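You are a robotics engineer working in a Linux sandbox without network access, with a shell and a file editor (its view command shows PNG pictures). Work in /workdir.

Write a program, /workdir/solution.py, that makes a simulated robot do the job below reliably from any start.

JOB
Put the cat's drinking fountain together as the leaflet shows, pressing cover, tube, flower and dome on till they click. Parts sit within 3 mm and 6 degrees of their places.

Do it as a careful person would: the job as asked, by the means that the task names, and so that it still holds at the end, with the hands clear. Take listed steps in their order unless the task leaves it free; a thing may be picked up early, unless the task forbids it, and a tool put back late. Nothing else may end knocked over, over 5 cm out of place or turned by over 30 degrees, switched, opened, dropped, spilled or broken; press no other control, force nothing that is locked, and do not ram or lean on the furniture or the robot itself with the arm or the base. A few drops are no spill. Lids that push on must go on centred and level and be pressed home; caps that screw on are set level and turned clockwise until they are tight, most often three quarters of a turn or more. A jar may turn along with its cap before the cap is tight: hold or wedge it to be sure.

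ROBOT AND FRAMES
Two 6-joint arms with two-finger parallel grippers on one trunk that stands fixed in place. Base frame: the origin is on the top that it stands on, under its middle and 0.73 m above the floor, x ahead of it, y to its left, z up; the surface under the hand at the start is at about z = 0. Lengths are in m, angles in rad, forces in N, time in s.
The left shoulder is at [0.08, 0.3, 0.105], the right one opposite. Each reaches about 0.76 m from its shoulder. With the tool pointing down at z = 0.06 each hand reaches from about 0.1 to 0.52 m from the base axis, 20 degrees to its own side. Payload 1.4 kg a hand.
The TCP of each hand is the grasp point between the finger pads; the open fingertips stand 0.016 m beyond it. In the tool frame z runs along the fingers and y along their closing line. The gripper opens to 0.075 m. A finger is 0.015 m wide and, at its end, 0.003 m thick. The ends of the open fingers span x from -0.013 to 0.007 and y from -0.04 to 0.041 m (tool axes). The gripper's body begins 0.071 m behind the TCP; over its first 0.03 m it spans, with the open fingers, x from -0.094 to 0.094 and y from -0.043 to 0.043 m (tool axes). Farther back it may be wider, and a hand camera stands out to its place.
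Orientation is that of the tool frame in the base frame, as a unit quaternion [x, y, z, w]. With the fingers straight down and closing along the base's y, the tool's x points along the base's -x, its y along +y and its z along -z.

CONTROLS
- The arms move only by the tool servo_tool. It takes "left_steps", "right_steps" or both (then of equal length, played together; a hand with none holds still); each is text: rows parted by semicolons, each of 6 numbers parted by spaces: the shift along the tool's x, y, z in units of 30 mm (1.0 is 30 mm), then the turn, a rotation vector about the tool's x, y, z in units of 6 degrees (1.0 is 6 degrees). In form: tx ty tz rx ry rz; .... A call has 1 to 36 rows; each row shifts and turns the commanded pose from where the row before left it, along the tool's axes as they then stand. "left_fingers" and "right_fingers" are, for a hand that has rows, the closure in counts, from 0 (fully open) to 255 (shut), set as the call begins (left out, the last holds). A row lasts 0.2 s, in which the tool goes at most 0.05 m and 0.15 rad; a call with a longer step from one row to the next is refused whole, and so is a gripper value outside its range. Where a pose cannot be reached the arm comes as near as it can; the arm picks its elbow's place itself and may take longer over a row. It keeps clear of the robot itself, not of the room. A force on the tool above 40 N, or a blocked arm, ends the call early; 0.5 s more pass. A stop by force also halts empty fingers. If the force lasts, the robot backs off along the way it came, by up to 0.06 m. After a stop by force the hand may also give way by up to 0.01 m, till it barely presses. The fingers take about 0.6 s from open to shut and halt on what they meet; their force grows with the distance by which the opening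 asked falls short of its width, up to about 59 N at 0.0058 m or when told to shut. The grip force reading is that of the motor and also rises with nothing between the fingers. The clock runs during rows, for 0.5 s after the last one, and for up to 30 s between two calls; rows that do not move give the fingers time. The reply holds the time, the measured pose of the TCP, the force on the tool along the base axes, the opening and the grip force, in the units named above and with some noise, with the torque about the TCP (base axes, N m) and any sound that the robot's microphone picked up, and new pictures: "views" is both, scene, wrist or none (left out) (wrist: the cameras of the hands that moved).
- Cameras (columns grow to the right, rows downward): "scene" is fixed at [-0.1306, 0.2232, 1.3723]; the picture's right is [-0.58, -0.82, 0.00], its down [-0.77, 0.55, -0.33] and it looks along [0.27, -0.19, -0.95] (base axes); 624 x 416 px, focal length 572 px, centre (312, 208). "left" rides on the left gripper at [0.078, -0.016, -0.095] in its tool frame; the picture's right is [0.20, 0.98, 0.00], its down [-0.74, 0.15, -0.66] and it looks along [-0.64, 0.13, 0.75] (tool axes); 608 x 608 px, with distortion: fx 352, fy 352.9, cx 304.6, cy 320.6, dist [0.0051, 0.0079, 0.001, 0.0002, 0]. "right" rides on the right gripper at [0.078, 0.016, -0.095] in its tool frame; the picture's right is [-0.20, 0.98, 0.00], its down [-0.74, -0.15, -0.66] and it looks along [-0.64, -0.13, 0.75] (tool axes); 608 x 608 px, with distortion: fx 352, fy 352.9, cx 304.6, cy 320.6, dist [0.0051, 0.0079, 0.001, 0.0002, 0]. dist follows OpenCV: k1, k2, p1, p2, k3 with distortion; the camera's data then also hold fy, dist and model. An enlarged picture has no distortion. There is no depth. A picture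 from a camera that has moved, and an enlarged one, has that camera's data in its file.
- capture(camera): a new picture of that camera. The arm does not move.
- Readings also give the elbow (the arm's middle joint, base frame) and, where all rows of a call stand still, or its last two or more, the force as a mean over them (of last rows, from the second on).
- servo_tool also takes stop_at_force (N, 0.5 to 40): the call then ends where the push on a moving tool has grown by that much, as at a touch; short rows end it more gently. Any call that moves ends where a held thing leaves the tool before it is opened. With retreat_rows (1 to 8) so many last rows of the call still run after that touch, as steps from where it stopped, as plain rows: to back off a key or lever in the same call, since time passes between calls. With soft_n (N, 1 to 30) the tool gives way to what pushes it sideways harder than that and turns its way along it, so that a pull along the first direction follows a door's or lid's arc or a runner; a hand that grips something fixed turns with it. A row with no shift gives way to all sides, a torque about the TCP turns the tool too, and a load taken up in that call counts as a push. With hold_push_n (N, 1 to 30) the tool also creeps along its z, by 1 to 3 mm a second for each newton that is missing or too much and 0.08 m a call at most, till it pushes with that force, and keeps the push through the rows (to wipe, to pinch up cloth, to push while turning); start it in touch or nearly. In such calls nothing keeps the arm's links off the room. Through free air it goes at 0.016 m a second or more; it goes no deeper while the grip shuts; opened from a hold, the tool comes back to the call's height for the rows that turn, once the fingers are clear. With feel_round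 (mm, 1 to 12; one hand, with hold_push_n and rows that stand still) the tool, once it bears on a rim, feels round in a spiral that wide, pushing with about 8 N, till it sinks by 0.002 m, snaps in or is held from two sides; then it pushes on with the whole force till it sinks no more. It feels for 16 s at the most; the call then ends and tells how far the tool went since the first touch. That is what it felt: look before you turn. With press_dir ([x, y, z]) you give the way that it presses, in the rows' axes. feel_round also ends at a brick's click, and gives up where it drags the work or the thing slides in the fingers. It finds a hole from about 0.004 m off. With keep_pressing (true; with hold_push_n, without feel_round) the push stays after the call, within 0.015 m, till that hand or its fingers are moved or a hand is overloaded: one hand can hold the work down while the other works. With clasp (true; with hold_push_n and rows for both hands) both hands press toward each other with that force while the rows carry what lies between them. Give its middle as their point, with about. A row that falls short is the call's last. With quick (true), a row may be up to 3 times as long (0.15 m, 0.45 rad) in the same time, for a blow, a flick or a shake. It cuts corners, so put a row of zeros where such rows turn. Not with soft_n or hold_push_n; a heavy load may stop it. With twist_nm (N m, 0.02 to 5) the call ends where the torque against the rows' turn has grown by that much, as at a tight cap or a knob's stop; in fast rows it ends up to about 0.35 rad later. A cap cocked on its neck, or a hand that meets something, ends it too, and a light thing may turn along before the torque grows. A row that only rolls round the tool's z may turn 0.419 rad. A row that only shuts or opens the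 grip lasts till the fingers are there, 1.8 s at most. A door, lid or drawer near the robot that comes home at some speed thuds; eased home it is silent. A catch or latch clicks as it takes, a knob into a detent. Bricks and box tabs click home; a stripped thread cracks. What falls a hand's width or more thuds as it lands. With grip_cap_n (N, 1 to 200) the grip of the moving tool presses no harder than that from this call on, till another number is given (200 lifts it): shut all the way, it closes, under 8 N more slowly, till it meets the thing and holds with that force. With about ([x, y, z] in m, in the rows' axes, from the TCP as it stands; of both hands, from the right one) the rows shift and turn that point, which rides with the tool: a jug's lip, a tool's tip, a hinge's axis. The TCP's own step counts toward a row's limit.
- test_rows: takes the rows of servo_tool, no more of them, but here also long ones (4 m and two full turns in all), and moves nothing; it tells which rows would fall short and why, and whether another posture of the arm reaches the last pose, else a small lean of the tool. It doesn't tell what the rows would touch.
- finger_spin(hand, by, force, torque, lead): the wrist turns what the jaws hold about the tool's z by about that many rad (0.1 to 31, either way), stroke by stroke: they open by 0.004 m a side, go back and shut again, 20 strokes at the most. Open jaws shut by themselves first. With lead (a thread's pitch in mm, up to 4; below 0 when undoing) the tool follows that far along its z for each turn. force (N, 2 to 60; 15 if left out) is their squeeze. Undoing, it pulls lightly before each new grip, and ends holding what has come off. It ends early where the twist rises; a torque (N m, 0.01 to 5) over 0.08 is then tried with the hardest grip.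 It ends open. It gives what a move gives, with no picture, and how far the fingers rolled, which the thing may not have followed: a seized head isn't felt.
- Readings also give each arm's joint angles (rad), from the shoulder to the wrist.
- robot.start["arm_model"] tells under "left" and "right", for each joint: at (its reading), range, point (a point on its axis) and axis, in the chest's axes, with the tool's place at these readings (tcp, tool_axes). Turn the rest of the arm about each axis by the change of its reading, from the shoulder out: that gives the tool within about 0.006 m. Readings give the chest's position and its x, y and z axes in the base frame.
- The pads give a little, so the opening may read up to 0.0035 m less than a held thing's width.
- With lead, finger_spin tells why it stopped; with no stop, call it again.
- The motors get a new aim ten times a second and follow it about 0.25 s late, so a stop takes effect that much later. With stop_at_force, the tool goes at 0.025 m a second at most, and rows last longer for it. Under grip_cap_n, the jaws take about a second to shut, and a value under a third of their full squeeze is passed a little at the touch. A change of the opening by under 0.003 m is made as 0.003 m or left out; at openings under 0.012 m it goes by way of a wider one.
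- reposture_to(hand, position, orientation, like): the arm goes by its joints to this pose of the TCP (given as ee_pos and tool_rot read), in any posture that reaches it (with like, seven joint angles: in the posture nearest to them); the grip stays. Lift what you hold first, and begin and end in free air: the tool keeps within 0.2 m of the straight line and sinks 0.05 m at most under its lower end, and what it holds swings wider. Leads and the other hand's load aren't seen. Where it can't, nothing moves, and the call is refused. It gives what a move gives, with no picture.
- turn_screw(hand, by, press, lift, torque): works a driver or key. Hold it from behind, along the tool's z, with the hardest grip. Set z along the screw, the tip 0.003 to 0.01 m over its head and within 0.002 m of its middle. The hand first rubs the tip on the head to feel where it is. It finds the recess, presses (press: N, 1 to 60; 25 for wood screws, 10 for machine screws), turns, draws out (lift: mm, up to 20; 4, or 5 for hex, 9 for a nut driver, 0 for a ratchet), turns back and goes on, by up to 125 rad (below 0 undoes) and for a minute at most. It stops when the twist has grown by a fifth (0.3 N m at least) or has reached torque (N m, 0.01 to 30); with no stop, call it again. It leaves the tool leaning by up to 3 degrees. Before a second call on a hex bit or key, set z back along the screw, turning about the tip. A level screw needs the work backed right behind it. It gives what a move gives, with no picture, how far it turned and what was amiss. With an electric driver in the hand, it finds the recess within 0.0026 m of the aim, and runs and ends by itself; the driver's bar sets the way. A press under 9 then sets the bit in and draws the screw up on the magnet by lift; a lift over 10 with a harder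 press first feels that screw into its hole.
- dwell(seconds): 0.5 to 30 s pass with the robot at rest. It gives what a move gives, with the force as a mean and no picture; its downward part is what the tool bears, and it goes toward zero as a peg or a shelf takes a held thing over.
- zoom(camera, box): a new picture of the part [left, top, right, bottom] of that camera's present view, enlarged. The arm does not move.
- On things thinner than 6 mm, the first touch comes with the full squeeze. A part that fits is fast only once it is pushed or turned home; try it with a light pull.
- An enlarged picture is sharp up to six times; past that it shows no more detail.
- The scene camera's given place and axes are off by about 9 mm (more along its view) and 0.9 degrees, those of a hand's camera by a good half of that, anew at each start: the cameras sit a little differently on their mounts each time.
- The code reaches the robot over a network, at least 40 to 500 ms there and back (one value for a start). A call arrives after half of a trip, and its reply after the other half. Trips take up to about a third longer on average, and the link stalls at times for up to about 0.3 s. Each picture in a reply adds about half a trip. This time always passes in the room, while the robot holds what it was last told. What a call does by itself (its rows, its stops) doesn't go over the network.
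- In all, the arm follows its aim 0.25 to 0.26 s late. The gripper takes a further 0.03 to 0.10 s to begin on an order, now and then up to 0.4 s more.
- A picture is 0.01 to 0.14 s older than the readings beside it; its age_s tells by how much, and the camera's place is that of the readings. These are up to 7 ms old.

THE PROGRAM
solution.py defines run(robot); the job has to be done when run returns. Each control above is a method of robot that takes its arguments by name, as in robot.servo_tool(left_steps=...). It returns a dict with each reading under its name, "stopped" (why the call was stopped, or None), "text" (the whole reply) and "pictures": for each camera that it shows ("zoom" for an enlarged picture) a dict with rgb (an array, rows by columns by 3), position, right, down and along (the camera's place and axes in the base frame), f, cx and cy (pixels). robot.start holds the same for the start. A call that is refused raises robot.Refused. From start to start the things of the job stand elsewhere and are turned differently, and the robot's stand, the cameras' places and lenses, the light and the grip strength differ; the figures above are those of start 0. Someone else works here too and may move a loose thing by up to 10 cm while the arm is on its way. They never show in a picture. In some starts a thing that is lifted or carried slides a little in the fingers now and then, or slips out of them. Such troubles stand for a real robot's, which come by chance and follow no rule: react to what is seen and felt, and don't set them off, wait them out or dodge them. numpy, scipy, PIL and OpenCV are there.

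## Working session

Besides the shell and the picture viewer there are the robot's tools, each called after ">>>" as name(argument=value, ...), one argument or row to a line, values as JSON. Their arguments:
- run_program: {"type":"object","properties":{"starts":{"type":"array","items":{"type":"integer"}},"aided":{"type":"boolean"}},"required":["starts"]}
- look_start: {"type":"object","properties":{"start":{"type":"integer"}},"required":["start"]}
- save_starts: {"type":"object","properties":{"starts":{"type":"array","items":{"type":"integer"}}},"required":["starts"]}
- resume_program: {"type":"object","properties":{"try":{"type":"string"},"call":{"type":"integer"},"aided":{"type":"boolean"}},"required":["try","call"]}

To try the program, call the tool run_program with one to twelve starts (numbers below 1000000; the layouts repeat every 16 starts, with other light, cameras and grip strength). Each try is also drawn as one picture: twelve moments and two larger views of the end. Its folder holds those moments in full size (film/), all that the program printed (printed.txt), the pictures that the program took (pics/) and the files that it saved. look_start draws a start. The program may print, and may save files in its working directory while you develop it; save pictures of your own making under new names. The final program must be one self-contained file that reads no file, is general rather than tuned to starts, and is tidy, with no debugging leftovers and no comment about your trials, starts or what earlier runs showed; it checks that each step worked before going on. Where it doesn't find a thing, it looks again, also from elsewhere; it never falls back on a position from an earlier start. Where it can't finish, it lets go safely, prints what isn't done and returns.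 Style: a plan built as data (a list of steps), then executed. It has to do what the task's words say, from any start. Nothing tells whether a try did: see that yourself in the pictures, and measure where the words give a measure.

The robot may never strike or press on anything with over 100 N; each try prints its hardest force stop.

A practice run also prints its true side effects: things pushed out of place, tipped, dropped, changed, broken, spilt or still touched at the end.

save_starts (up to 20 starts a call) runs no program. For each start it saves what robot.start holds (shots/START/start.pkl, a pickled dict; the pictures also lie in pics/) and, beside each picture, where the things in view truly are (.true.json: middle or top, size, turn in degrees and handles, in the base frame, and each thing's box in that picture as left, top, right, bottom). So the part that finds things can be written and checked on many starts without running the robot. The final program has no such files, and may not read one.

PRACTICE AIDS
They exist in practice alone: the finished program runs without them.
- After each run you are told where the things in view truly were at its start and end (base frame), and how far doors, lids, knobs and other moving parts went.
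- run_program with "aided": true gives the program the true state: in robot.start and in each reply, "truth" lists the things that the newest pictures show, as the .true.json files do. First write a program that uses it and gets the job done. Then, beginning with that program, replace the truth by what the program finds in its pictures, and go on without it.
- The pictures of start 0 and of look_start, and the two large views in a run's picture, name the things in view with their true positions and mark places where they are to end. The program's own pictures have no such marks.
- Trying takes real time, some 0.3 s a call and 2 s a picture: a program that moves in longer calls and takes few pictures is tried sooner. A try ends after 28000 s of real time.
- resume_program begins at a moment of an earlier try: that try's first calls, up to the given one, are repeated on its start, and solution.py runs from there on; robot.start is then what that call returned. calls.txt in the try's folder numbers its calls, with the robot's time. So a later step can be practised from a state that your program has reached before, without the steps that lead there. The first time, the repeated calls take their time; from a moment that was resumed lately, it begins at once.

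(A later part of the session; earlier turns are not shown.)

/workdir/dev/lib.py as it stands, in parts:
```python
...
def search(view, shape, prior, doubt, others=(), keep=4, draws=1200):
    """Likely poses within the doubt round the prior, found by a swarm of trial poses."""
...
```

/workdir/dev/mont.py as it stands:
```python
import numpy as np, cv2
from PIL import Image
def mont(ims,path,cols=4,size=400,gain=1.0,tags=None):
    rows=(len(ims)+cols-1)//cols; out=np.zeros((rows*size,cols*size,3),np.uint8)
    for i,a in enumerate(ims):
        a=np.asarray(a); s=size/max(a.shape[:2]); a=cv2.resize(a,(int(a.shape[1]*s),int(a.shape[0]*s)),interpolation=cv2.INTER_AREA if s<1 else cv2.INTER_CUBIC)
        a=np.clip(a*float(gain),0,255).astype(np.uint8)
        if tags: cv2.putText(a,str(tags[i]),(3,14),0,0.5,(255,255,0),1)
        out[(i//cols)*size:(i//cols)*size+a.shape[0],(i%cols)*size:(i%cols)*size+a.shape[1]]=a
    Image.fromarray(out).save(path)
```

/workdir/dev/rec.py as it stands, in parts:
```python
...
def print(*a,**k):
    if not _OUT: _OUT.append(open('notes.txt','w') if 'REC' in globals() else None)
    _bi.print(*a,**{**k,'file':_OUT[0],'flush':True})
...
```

```bash
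cd /workdir && ls runs | tail -12; ls runs/039* -d; cat dev/rec.py | head -120
```

```text
038_start98
038_start99
039_start112
039_start115
039_start116
039_start119
039_start121
039_start122
039_start124
039_start125
039_start126
039_start127
runs/039_start112
runs/039_start115
runs/039_start116
runs/039_start119
runs/039_start121
runs/039_start122
runs/039_start124
runs/039_start125
runs/039_start126
runs/039_start127


import pickle as _pickle, time as _time, os as _os
np.set_printoptions(precision=1,suppress=True,linewidth=170)
_U=np.array([MM,MM,MM,DEG,DEG,DEG])
_NAMES={'fountain basin':'basin','cordless pump':'pump','impeller':'impeller','impeller cover':'cover','foam ring':'foam ring','riser tube':'tube','filter dish':'dish','carbon filter':'filter','drinking plate':'plate','flower spout':'flower','flower dome':'dome'}
import resource as _res, traceback as _tb
cv2.setNumThreads(1)
class Rec:
    def __init__(s,robot):
        s.robot=robot; s.start=robot.start; s.Refused=robot.Refused; s.file=open('log.pks','wb'); s.last=robot.start; s.truth={}; s.n=0; s.t=0; globals()['REC']=s; s.t0=_time.time(); s.put('start',{},robot.start)
    def put(s,name,kw,r):
        r=dict(r)
        if r.get('pictures'): r['pictures']={k:{**p,'rgb':cv2.imencode('.jpg',np.asarray(p['rgb'],np.uint8),[cv2.IMWRITE_JPEG_QUALITY,93,cv2.IMWRITE_JPEG_SAMPLING_FACTOR,cv2.IMWRITE_JPEG_SAMPLING_FACTOR_444])[1]} for k,p in r['pictures'].items()}
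        _pickle.dump((s.n,name,kw,r),s.file); s.file.flush()
    def __getattr__(s,name):
        if name.startswith('__'): raise AttributeError(name)
        def call(**kw):
            r=getattr(s.robot,name)(**kw); s.n+=1; s.put(name,kw,r); s.t=r.get('time',s.t); s.last=r if 'left_ee_pos' in r else getattr(s,'last',0)
            for t in r.get('truth') or []: s.truth[t['name'],t['centre'][1]>0 if t['name']=='carbon filter' else 0]=t
            if r.get('stopped') or r.get('heard'): NOTE('  !!',r.get('stopped'),r.get('heard'))
            return r
        return call
    def save(s): pass
import builtins as _bi
_OUT=[]
def print(*a,**k):
    if not _OUT: _OUT.append(open('notes.txt','w') if 'REC' in globals() else None)
    _bi.print(*a,**{**k,'file':_OUT[0],'flush':True})
def _draw(v,items,others=()):
    a=np.clip(v.rgb*(150/max(40,np.percentile(v.rgb,85))),0,255).astype(np.uint8)
    for k,(sh,T) in enumerate(items):
        pts,tan=v.visible_edges(sh,T,[it for j,it in enumerate(items) if j!=k]+list(others))
        if not len(pts): continue
        o,d,_,_=edge_terms(v,pts,tan,T)
        for u,dd in zip(v.project(carry(T,pts)),d): cv2.circle(a,tuple((u*16).astype(int)),20,(0,255,0) if dd<1.2 else (255,0,0),-1,cv2.LINE_AA,4)
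    return a
_N=[0]
def _shot(tag,v,items,others=()):
    _N[0]+=1; cv2.imwrite('d%03d_%s.jpg'%(_N[0],tag.replace(' ','_')),_draw(v,items,others)[...,::-1]); return _N[0]
def _true(thing,pose):
    ts=[t for t in REC.truth.values() if _NAMES.get(t['name'])==thing.kind]
    if not ts: return ''
    m=carry(pose,Z*thing.shape.height/2); t=min(ts,key=lambda t:np.linalg.norm(m-t['centre']))
    return 'err%s tilt %.1f/%d'%((m-t['centre'])/MM,angle(pose[:3,2],Z)/DEG,t['tilt'])
def NOTE(tag,*a):
    out=[]
    if len(a)>2 and isinstance(a[0],Thing):
        thing,fit,views=a[:3]; a=a[3:]; out+=[thing.kind]
        if fit: out+=['sup %.2f n%d'%(fit.support,fit.count),_true(thing,fit.pose),'pic',*[_shot(tag+'_'+thing.kind,v,[(thing.shape,fit.pose)]) for v in views]]
    for x in a:
        if isinstance(x,np.ndarray) and x.shape==(6,): x=x/_U
        elif isinstance(x,np.ndarray) and x.shape==(3,): x=x/MM
        elif isinstance(x,float): x=round(x,4)
        out.append(x)
    print('#%d t%.0f'%(REC.n,REC.t),tag,*out,flush=True)
def checkpoint(w,name):
    st=dict(n=REC.n,truth=REC.truth,things={k:(t.pose,t.fitted) for k,t in w.room.things.items()},board=w.room.board.pose,start=REC.start,
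        arms=[dict(true=vars(a.true),held=[k for k,t in w.room.things.items() if t is a.held],hold=a.hold and vars(a.hold),**{k:getattr(a,k) for k in ('mount_error','finger_mount','grip','aim','reading','posture','gap')}) for a in w.arms])
    _pickle.dump(st,open('cp_%s.pkl'%name.replace(' ','_'),'wb'))
    print('CHECKPOINT',name,'call',REC.n)
def restore(cls,robot,path):
    st=_pickle.load(open(path,'rb')); robot.start=st['start']; robot.n=st['n']; robot.truth=st['truth']; w=cls(robot); w.room.board.pose=st['board']
    for k,(p,f) in st['things'].items(): w.room[k].pose=p; w.room[k].fitted=f
    for a,d in zip(w.arms,st['arms']):
        d=dict(d); a.true=Linkage.__new__(Linkage); vars(a.true).update(d.pop('true')); h=d.pop('held'); a.held=w.room[h[0]] if h else None; h=d.pop('hold'); a.hold=next((x for st_ in PLAN for x in (st_.hold,*st_.spares) if vars(x)==h),None); vars(a).update(d)
    return w
def SHOT(tag,v,items,others,s1,n1,s2,n2,*a): NOTE(tag,v.arm.name[0],'pic',_shot(tag,v,items,others),'%.2f/%d %.2f/%d'%(s1,n1,s2,n2),*a)
def state(a,tag=''): r=REC.last; NOTE('  state',tag,'aim-read',between(a.reading,a.aim),'F',np.array(r.get(a.name+'_mean force',r[a.name+'_contact_force'])).tolist(),'gap',a.gap,r['stopped'],[l for l in r['text'].split('\n') if not l.startswith(('left_','right_','chest','time')) and 'joints allow' not in l and l.strip()])
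def tr(kind): print('   truth',[(t['centre'],t['tilt']) for t in REC.truth.values() if _NAMES.get(t['name'])==kind])
def resume(robot,path,n=None):
    now=robot.start; robot=Rec(robot); w=restore(Builder,robot,'/workdir/runs/'+path+'.pkl')
    if n:
        robot.n=n
        for a in w.arms: a.read(now); a.aim=a.reading
    return robot,w
def tryit(f,*a):
    for k in range(3):
        try: return f(*a)
        except Mishap as e: NOTE('MISHAP',str(e))
    raise Exception('gave up')
def snap(a,pts,tag='snap'): v=a.look(pts); print('pic',_shot(tag,v,[])); return v

def usage(): return 'real %.0f cpu %.0f rss %.0f'%(_time.time()-REC.t0,_time.process_time(),_res.getrusage(0).ru_maxrss/1e3)
def go(w,first,last=99):
    for step in PLAN[first:last]:
        ok=w.build(step); NOTE('STEP',step.part,ok,usage()); tr(w.room[step.part].kind); checkpoint(w,step.part)
        if not ok: break
    w.finish(); _bi.print('ENDED',step.part,ok,usage())
def full(robot,last=99):
    robot=Rec(robot); w=Builder(robot)
    try:
        w.survey(); NOTE('STEP survey',usage())
        for t in w.room.things.values(): print('  ',t.kind,'missing' if t.pose is None else _true(t,t.pose))
        checkpoint(w,'survey'); go(w,0,last)
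    except Exception: print(_tb.format_exc()); raise
```

```bash
cd /workdir && python - <<'E'
import re,glob,collections,numpy as np
S=collections.defaultdict(list); I=collections.defaultdict(list)
order=['pump','impeller','cover','foam ring','tube','dish','first filter','second filter','plate','flower','dome']
for f in sorted(glob.glob('runs/03[7-9]_*/notes.txt')):
    k=0
    for l in open(f):
        m=re.search(r'STEP (\w+( ring| filter)?) (True|False)',l)
        if m: k=order.index(m[1])+1; continue
        m=re.search(r't\d+ (set|entered) \[([^\]]*)\]',l)
        if m and k<11: S[order[k],m[1]].append(float(re.findall(r'-?[\d.]+',m[2])[2]))
        m=re.search(r't\d+ inspect (\w+( ring)?) sup ([\d.]+) n(\d+) err\[([^\]]*)\]',l)
        if m: I[m[1]].append((float(m[3]),int(m[4]),np.linalg.norm([float(x) for x in re.findall(r'-?[\d.]+',m[5])])))
for p in order:
    print(p,'set',np.round(np.percentile(S[p,'set'],[0,10,50,90,100]),1) if S[p,'set'] else '', 'entered',np.round(np.percentile(S[p,'entered'],[0,10,50,90,100]),1) if S[p,'entered'] else '')
for k,v in I.items():
    v=np.array(v); g=v[:,2]<8
    print(k,len(v),'good sup',np.round(np.percentile(v[g,0],[0,5,20,50]),2),'n',np.percentile(v[g,1],[0,5,50]).round(),'bad',[(a,int(b)) for a,b,c in v[~g] if a>0.4][:14])
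E
grep -n "no way\|MISHAP\|tube:" runs/039_start119/notes.txt | head
```

```text
pump set [-0.8 -0.4  0.1  0.5  1. ] entered [-0.1  0.8  2.3  4.   4.2]
impeller set [-0.5 -0.2  5.   8.9  9.7] entered [ 0.5  0.7  8.4 12.6 14.8]
cover set [-0.3 -0.2  0.   0.2  0.3] entered [0.5 0.6 0.8 1.5 1.5]
foam ring set [-1.6 -0.9 12.4 17.1 17.4] entered [ 3.5  6.9 15.8 19.2 19.7]
tube set [-1.4 -1.  -0.4  0.6  0.8] entered [0.7 3.  6.  9.2 9.9]
dish set [-1.9 -1.2 -0.7  0.5  1.7] entered [ 0.9  2.9 52.  55.5 56.1]
first filter set [-3.  -0.2  1.   1.6  1.8] entered [ 2.2  4.1  8.9  9.3 20. ]
second filter set [0.1 0.5 1.2 1.3 1.4] entered [ 2.7  4.8  9.9 20.2 20.8]
plate set [-2.7 -1.9 -0.8  8.8 22.5] entered [23.2 23.3 24.5 27.4 28.7]
flower set [-0.2 -0.2  0.   0.   0.1] entered [1.4 2.  6.4 7.4 7.5]
dome set [-0.5 -0.4 -0.1  0.   0.2] entered [1.1 1.9 4.3 6.7 6.9]
dome 27 good sup [0.63 0.65 0.69 0.73] n [ 53.  65. 178.] bad [(np.float64(0.56), 122), (np.float64(0.54), 120), (np.float64(0.55), 121), (np.float64(0.53), 121), (np.float64(0.75), 67)]
pump 21 good sup [0.56 0.57 0.61 0.63] n [275. 369. 394.] bad []
cover 31 good sup [0.69 0.7  0.76 0.79] n [276. 304. 358.] bad []
foam ring 24 good sup [0.83 0.83 0.87 0.9 ] n [255. 276. 290.] bad [(np.float64(0.61), 179), (np.float64(0.64), 172)]
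basin 29 good sup [0.32 0.33 0.53 0.58] n [179. 244. 335.] bad []
tube 56 good sup [0.64 0.72 0.76 0.81] n [ 71. 167. 204.] bad [(np.float64(0.46), 169), (np.float64(0.41), 188), (np.float64(0.65), 211), (np.float64(0.55), 223), (np.float64(0.52), 147)]
flower 29 good sup [0.65 0.66 0.72 0.76] n [260. 267. 333.] bad []
impeller 12 good sup [0.65 0.66 0.67 0.69] n [236. 238. 344.] bad []
dish 16 good sup [0.43 0.43 0.52 0.68] n [233. 238. 359.] bad []
filter 24 good sup [0.55 0.56 0.59 0.62] n [103. 126. 145.] bad [(np.float64(0.68), 94), (np.float64(0.63), 149), (np.float64(0.56), 138)]
plate 11 good sup [0.74 0.76 0.8  0.82] n [153. 166. 203.] bad [(np.float64(0.61), 17), (np.float64(0.56), 59), (np.float64(0.6), 91)]
142:tube: there is no way to get a better grip on the tube
145:tube: there is no way to get a better grip on the tube
148:tube: there is no way to get a better grip on the tube
```

```bash
cd /workdir && sed -n '128,175p' runs/039_start119/notes.txt | cut -c1-230; grep -n "meet" runs/039_start116/notes.txt | cut -c1-260 | head
```

```text
#275 t466 compare r pic 54 0.84/231 0.78/272 [ 1.1 -1.9 -0.1] [ 1.3 -2.5 -0.4 -0.  -0.   0. ]
#276 t466 grip foam ring sup 0.68 n282 err[-0.1  0.3  0.1] tilt 0.5/0 pic 55 [ 0.5 -0.5  0.2  0.1  0.   0.5]
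#276 t466 measure [-0.1  0.3  0.1 -0.  -0.   0. ] to home [ 0.2  0.3 17.4 -0.4  0.2 -0.1]
#276 t466 set [ 0.2  0.3 17.4 -0.4  0.2  0. ] [0.1, 1.3, 2.2]
#279 t470 compare r pic 56 0.86/194 0.80/355 [ 1.4 -1.9 -0.5] [ 0.   0.2  0.2  0.1 -0.1 -0. ]
#279 t470 check [ 0.   0.2  0.2  0.1 -0.1 -0. ]
#279 t470 STEP foam ring True real 2027 cpu 96 rss 375
   truth [([0.375, -0.015, 0.033], 0)]
CHECKPOINT foam ring call 279
#285 t481 inspect tube sup 0.88 n224 err[ 0.6 -0.2  1.8] tilt 90.1/90 pic 57
#292 t503 take tube sup 0.95 n116 err[ 1.4 -1.1  1.7] tilt 90.3/90 pic 58 [ 0.8 -1.   0.1 -0.1  0.2  0.3]
#298 t513 reached [ 0.2 -1.1  2.5 -0.1 -0.3 -0. ]
#299 t516 gap 0.015
#301 t517 grip tube sup 0.64 n81 err[-7.  -6.3 12.8] tilt 124.0/90 pic 59 [ -5.5  -1.1 -28.6  -1.1 -33.8   1.6]
tube: there is no way to get a better grip on the tube
#307 t541 inspect cover sup 0.80 n300 err[-1.   0.3  1. ] tilt 0.3/0 pic 60
#307 t541 fountain [-2.   2.2  0. ]
tube: there is no way to get a better grip on the tube
#313 t562 inspect cover sup 0.81 n309 err[ 1.  -0.8  2.1] tilt 0.1/0 pic 61
#313 t562 fountain [0.1 1.1 0. ]
tube: there is no way to get a better grip on the tube
#316 t587 grip tube sup 0.55 n108 err[ 2.4  0.  -3.8] tilt 60.6/58 pic 62 [ 2.6  1.8 31.4  1.4 31.4 -0.9]
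#329 t608 inspect cover sup 0.80 n339 err[-0.6  1.8  1.6] tilt 0.2/0 pic 63
#329 t608 fountain [-1.5  3.7  0. ]
#335 t618 doubtful tube sup 0.10 n186 err[  5.9 -34.7  20. ] tilt 12.7/90 pic
#335 t618 inspect tube sup 0.38 n185 err[  0.3 -26.8   2.4] tilt 89.4/90 pic 64
#347 t637 suspect tube sup 0.90 n207 err[-2.7  0.4  2.9] tilt 90.5/90 pic
#353 t648 inspect tube sup 0.82 n209 err[-0.1  1.6  2. ] tilt 90.2/90 pic 65
#358 t659 take tube sup 0.86 n216 err[ 0.7 -1.2  2.1] tilt 90.0/90 pic 66 [ 0.8 -2.8  0.   0.2 -0.  -0.1]
#362 t666 reached [-0.4 -0.2  0.5 -0.2 -0.   0.1]
#363 t669 gap 0.015
#365 t671 grip tube sup 0.67 n130 err[ 1.  -1.2  1.6] tilt 89.7/90 pic 67 [ 0.3  0.7 -1.7  0.   0.  -0.4]
#365 t671 meeting [0.48, -0.26, 1.84, 1.27, 0.72, -1.06] [0.9, -0.18, 1.8, 0.66, 1.1, -0.23] 3.0108
#370 t687 grip tube sup 0.73 n134 err[-0.1 -0.   1. ] tilt 136.4/44 pic 68 [ 1.2 -0.7 -0.3 -0.2 -0.1  0. ]
#375 t696 take tube sup 0.70 n173 err[-0.2  0.3  0.8] tilt 135.9/44 pic 69 [-0.2 -0.9  0.6  0.5 -0.2 -0.2]
#380 t703 reached [ 0.3  0.5  1.1  0.4 -0.1 -0.1]
#381 t706 gap 0.0152
#383 t708 grip tube sup 0.58 n137 err[-0.9  1.2  1. ] tilt 44.0/44 pic 70 [-2.2 -1.1 -0.1  0.6 -0.4 -0.1]
#386 t711 grip tube sup 0.72 n139 err[0.4 0.3 1.6] tilt 1.7/2 pic 71 [-0.4  0.4  0.1 -0.1  0.  -0.1]
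#391 t719 compare l pic 72 0.93/125 0.55/45 [-0.4 -1.5 -4.4] [-0.1 -1.8 -1.4 -1.   0.2  0. ]
#392 t719 compare r pic 73 0.70/126 0.60/39 [  4.2   3.2 -10.8] [  4.7   3.3 -11.1  -0.    0.    0. ]
#392 t719 measure [-0.3 -1.5 -1.6 -0.4  0.1  0. ] to home [-1.5 -0.  19.9 -0.2  0.1  0.1]
#396 t727 compare l pic 74 0.92/128 0.56/42 [-0.7 -3.2 -5.6] [-0.5 -3.3 -2.6 -1.   0.2 -0. ]
#397 t727 compare r pic 75 0.70/127 0.76/50 [ 3.2  2.8 -8.7] [ 3.6  2.9 -8.8  0.   0.1  0. ]
#397 t727 measure [-0.3  0.2  0.1 -0.   0.   0. ] to home [ 0.9  2.5 21.   1.3 -0.8 -0. ]
#397 t727 miss [ 0.3 -0.9 -0.9 -0.1 -0.1  0. ]
#401 t736 compare l pic 76 0.93/128 0.50/37 [-0.6 -2.1 -4.9] [-0.5 -2.3 -2.  -1.   0.4 -0. ]
#402 t736 compare r pic 77 0.70/127 0.75/46 [ 3.9  3.1 -9.5] [ 3.9  3.2 -9.7  0.   0.2  0. ]
141:#275 t427 cut ['left hand out of reach, approached as far as the arm can: row 2 (row 2: the arm would meet the other arm; short by 0.006 m and 0.0 rad)']
152:#310 t484 meeting [0.42, 0.01, 1.93, 1.01, 0.64, 1.36] [1.26, -0.28, 1.77, 0.98, 1.75, -1.3] 3.6665
```

```bash
cd /workdir && python dev/show.py 039_start119 400 58-59 62 2>&1 | tail -3 || (cd dev && python show.py 039_start119 400 58-59); cat dev/show.py | head -20; cat dev/lg.py
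```

```text
import sys,glob
from mont import *
run=sys.argv[1]; d=glob.glob(f'/workdir/runs/{run}')[0]; size=int(sys.argv[2]); fs=[]
for a in sys.argv[3:]:
    if '-' in a and a[0].isdigit(): lo,hi=map(int,a.split('-')); fs+=[f for k in range(lo,hi+1) for f in glob.glob(f'{d}/d{k:03d}_*')]
    elif a.isdigit(): fs+=glob.glob(f'{d}/d{int(a):03d}_*')
    else: fs+=sorted(glob.glob(f'{d}/{a}'))
mont([np.array(Image.open(f).convert('RGB')) for f in fs],'/workdir/pics/a.png',cols=min(len(fs),max(1,1600//size)),size=size,tags=[f.split('/')[-1][:-4] for f in fs])
from geo import *
import glob,sys,os
np.set_printoptions(precision=2,suppress=True,linewidth=170)
U=np.array([MM,MM,MM,DEG,DEG,DEG])
exec(open('/workdir/dev/rec.py').read())
class Dummy: pass
def load(run,cp=None):
    """worker, and list of (call, view maker, truth) for all pictures of a run"""
    d=glob.glob(f'/workdir/runs/{run}')[0]; log=pickle.load(open(d+'/log.pkl','rb'))
    cp=glob.glob(f'/workdir/runs/{cp}')[0] if cp else d+'/cp_survey.pkl'
    w=restore(Builder,Dummy(),cp); n0=pickle.load(open(cp,'rb'))['n'] if not cp.startswith(d) else 0
    for a in w.arms: a.held=None
    out={}; tr=dict(pickle.load(open(cp,'rb'))['truth']); last=None
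    for i,(name,kw,r) in enumerate(log):
        for t in r.get('truth') or []: tr[t['name'],t['centre'][1]>0 if t['name']=='carbon filter' else 0]=t
        if 'left_ee_pos' in r and name!='start': last=r
        if name in('zoom','capture') and last is not None:
            def mk(r=r,kw=kw,last=last):
                for a in w.arms: a.read(last)
                a=w.arms[kw['camera']=='right']; return a.view_of(list(r['pictures'].values())[0])
            out[i+n0]=(mk,dict(tr))
    return w,out
def tru(tr,kind): return [t for t in tr.values() if NAMES.get(t['name'])==kind][0]

def records(d):
    with open(d+'/log.pks','rb') as f:
        while True:
            try: yield pickle.load(f)
            except Exception: return
def unpack(p): return {**p,'rgb':cv2.imdecode(p['rgb'],1)}
def load2(run,cp='survey'):
    d=glob.glob(f'/workdir/runs/{run}')[0]; w=restore(Builder,Dummy(),(glob.glob(f'/workdir/runs/{cp}.pkl') or [d+f'/cp_{cp}.pkl'])[0])
    out={}; tr={}; last=None; R={}
    for n,name,kw,r in records(d):
        for t in r.get('truth') or []: tr[t['name'],t['centre'][1]>0 if t['name']=='carbon filter' else 0]=t
        if 'left_ee_pos' in r: last=r
        R[n]=(name,kw,r)
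        if name in('zoom','capture'):
            def mk(r=r,kw=kw,last=last):
                for a in w.arms: a.read(last)
                a=w.arms[kw['camera']=='right']; return a.view_of(unpack(list(r['pictures'].values())[0]))
            out[n]=(mk,dict(tr))
    return w,out,R
```

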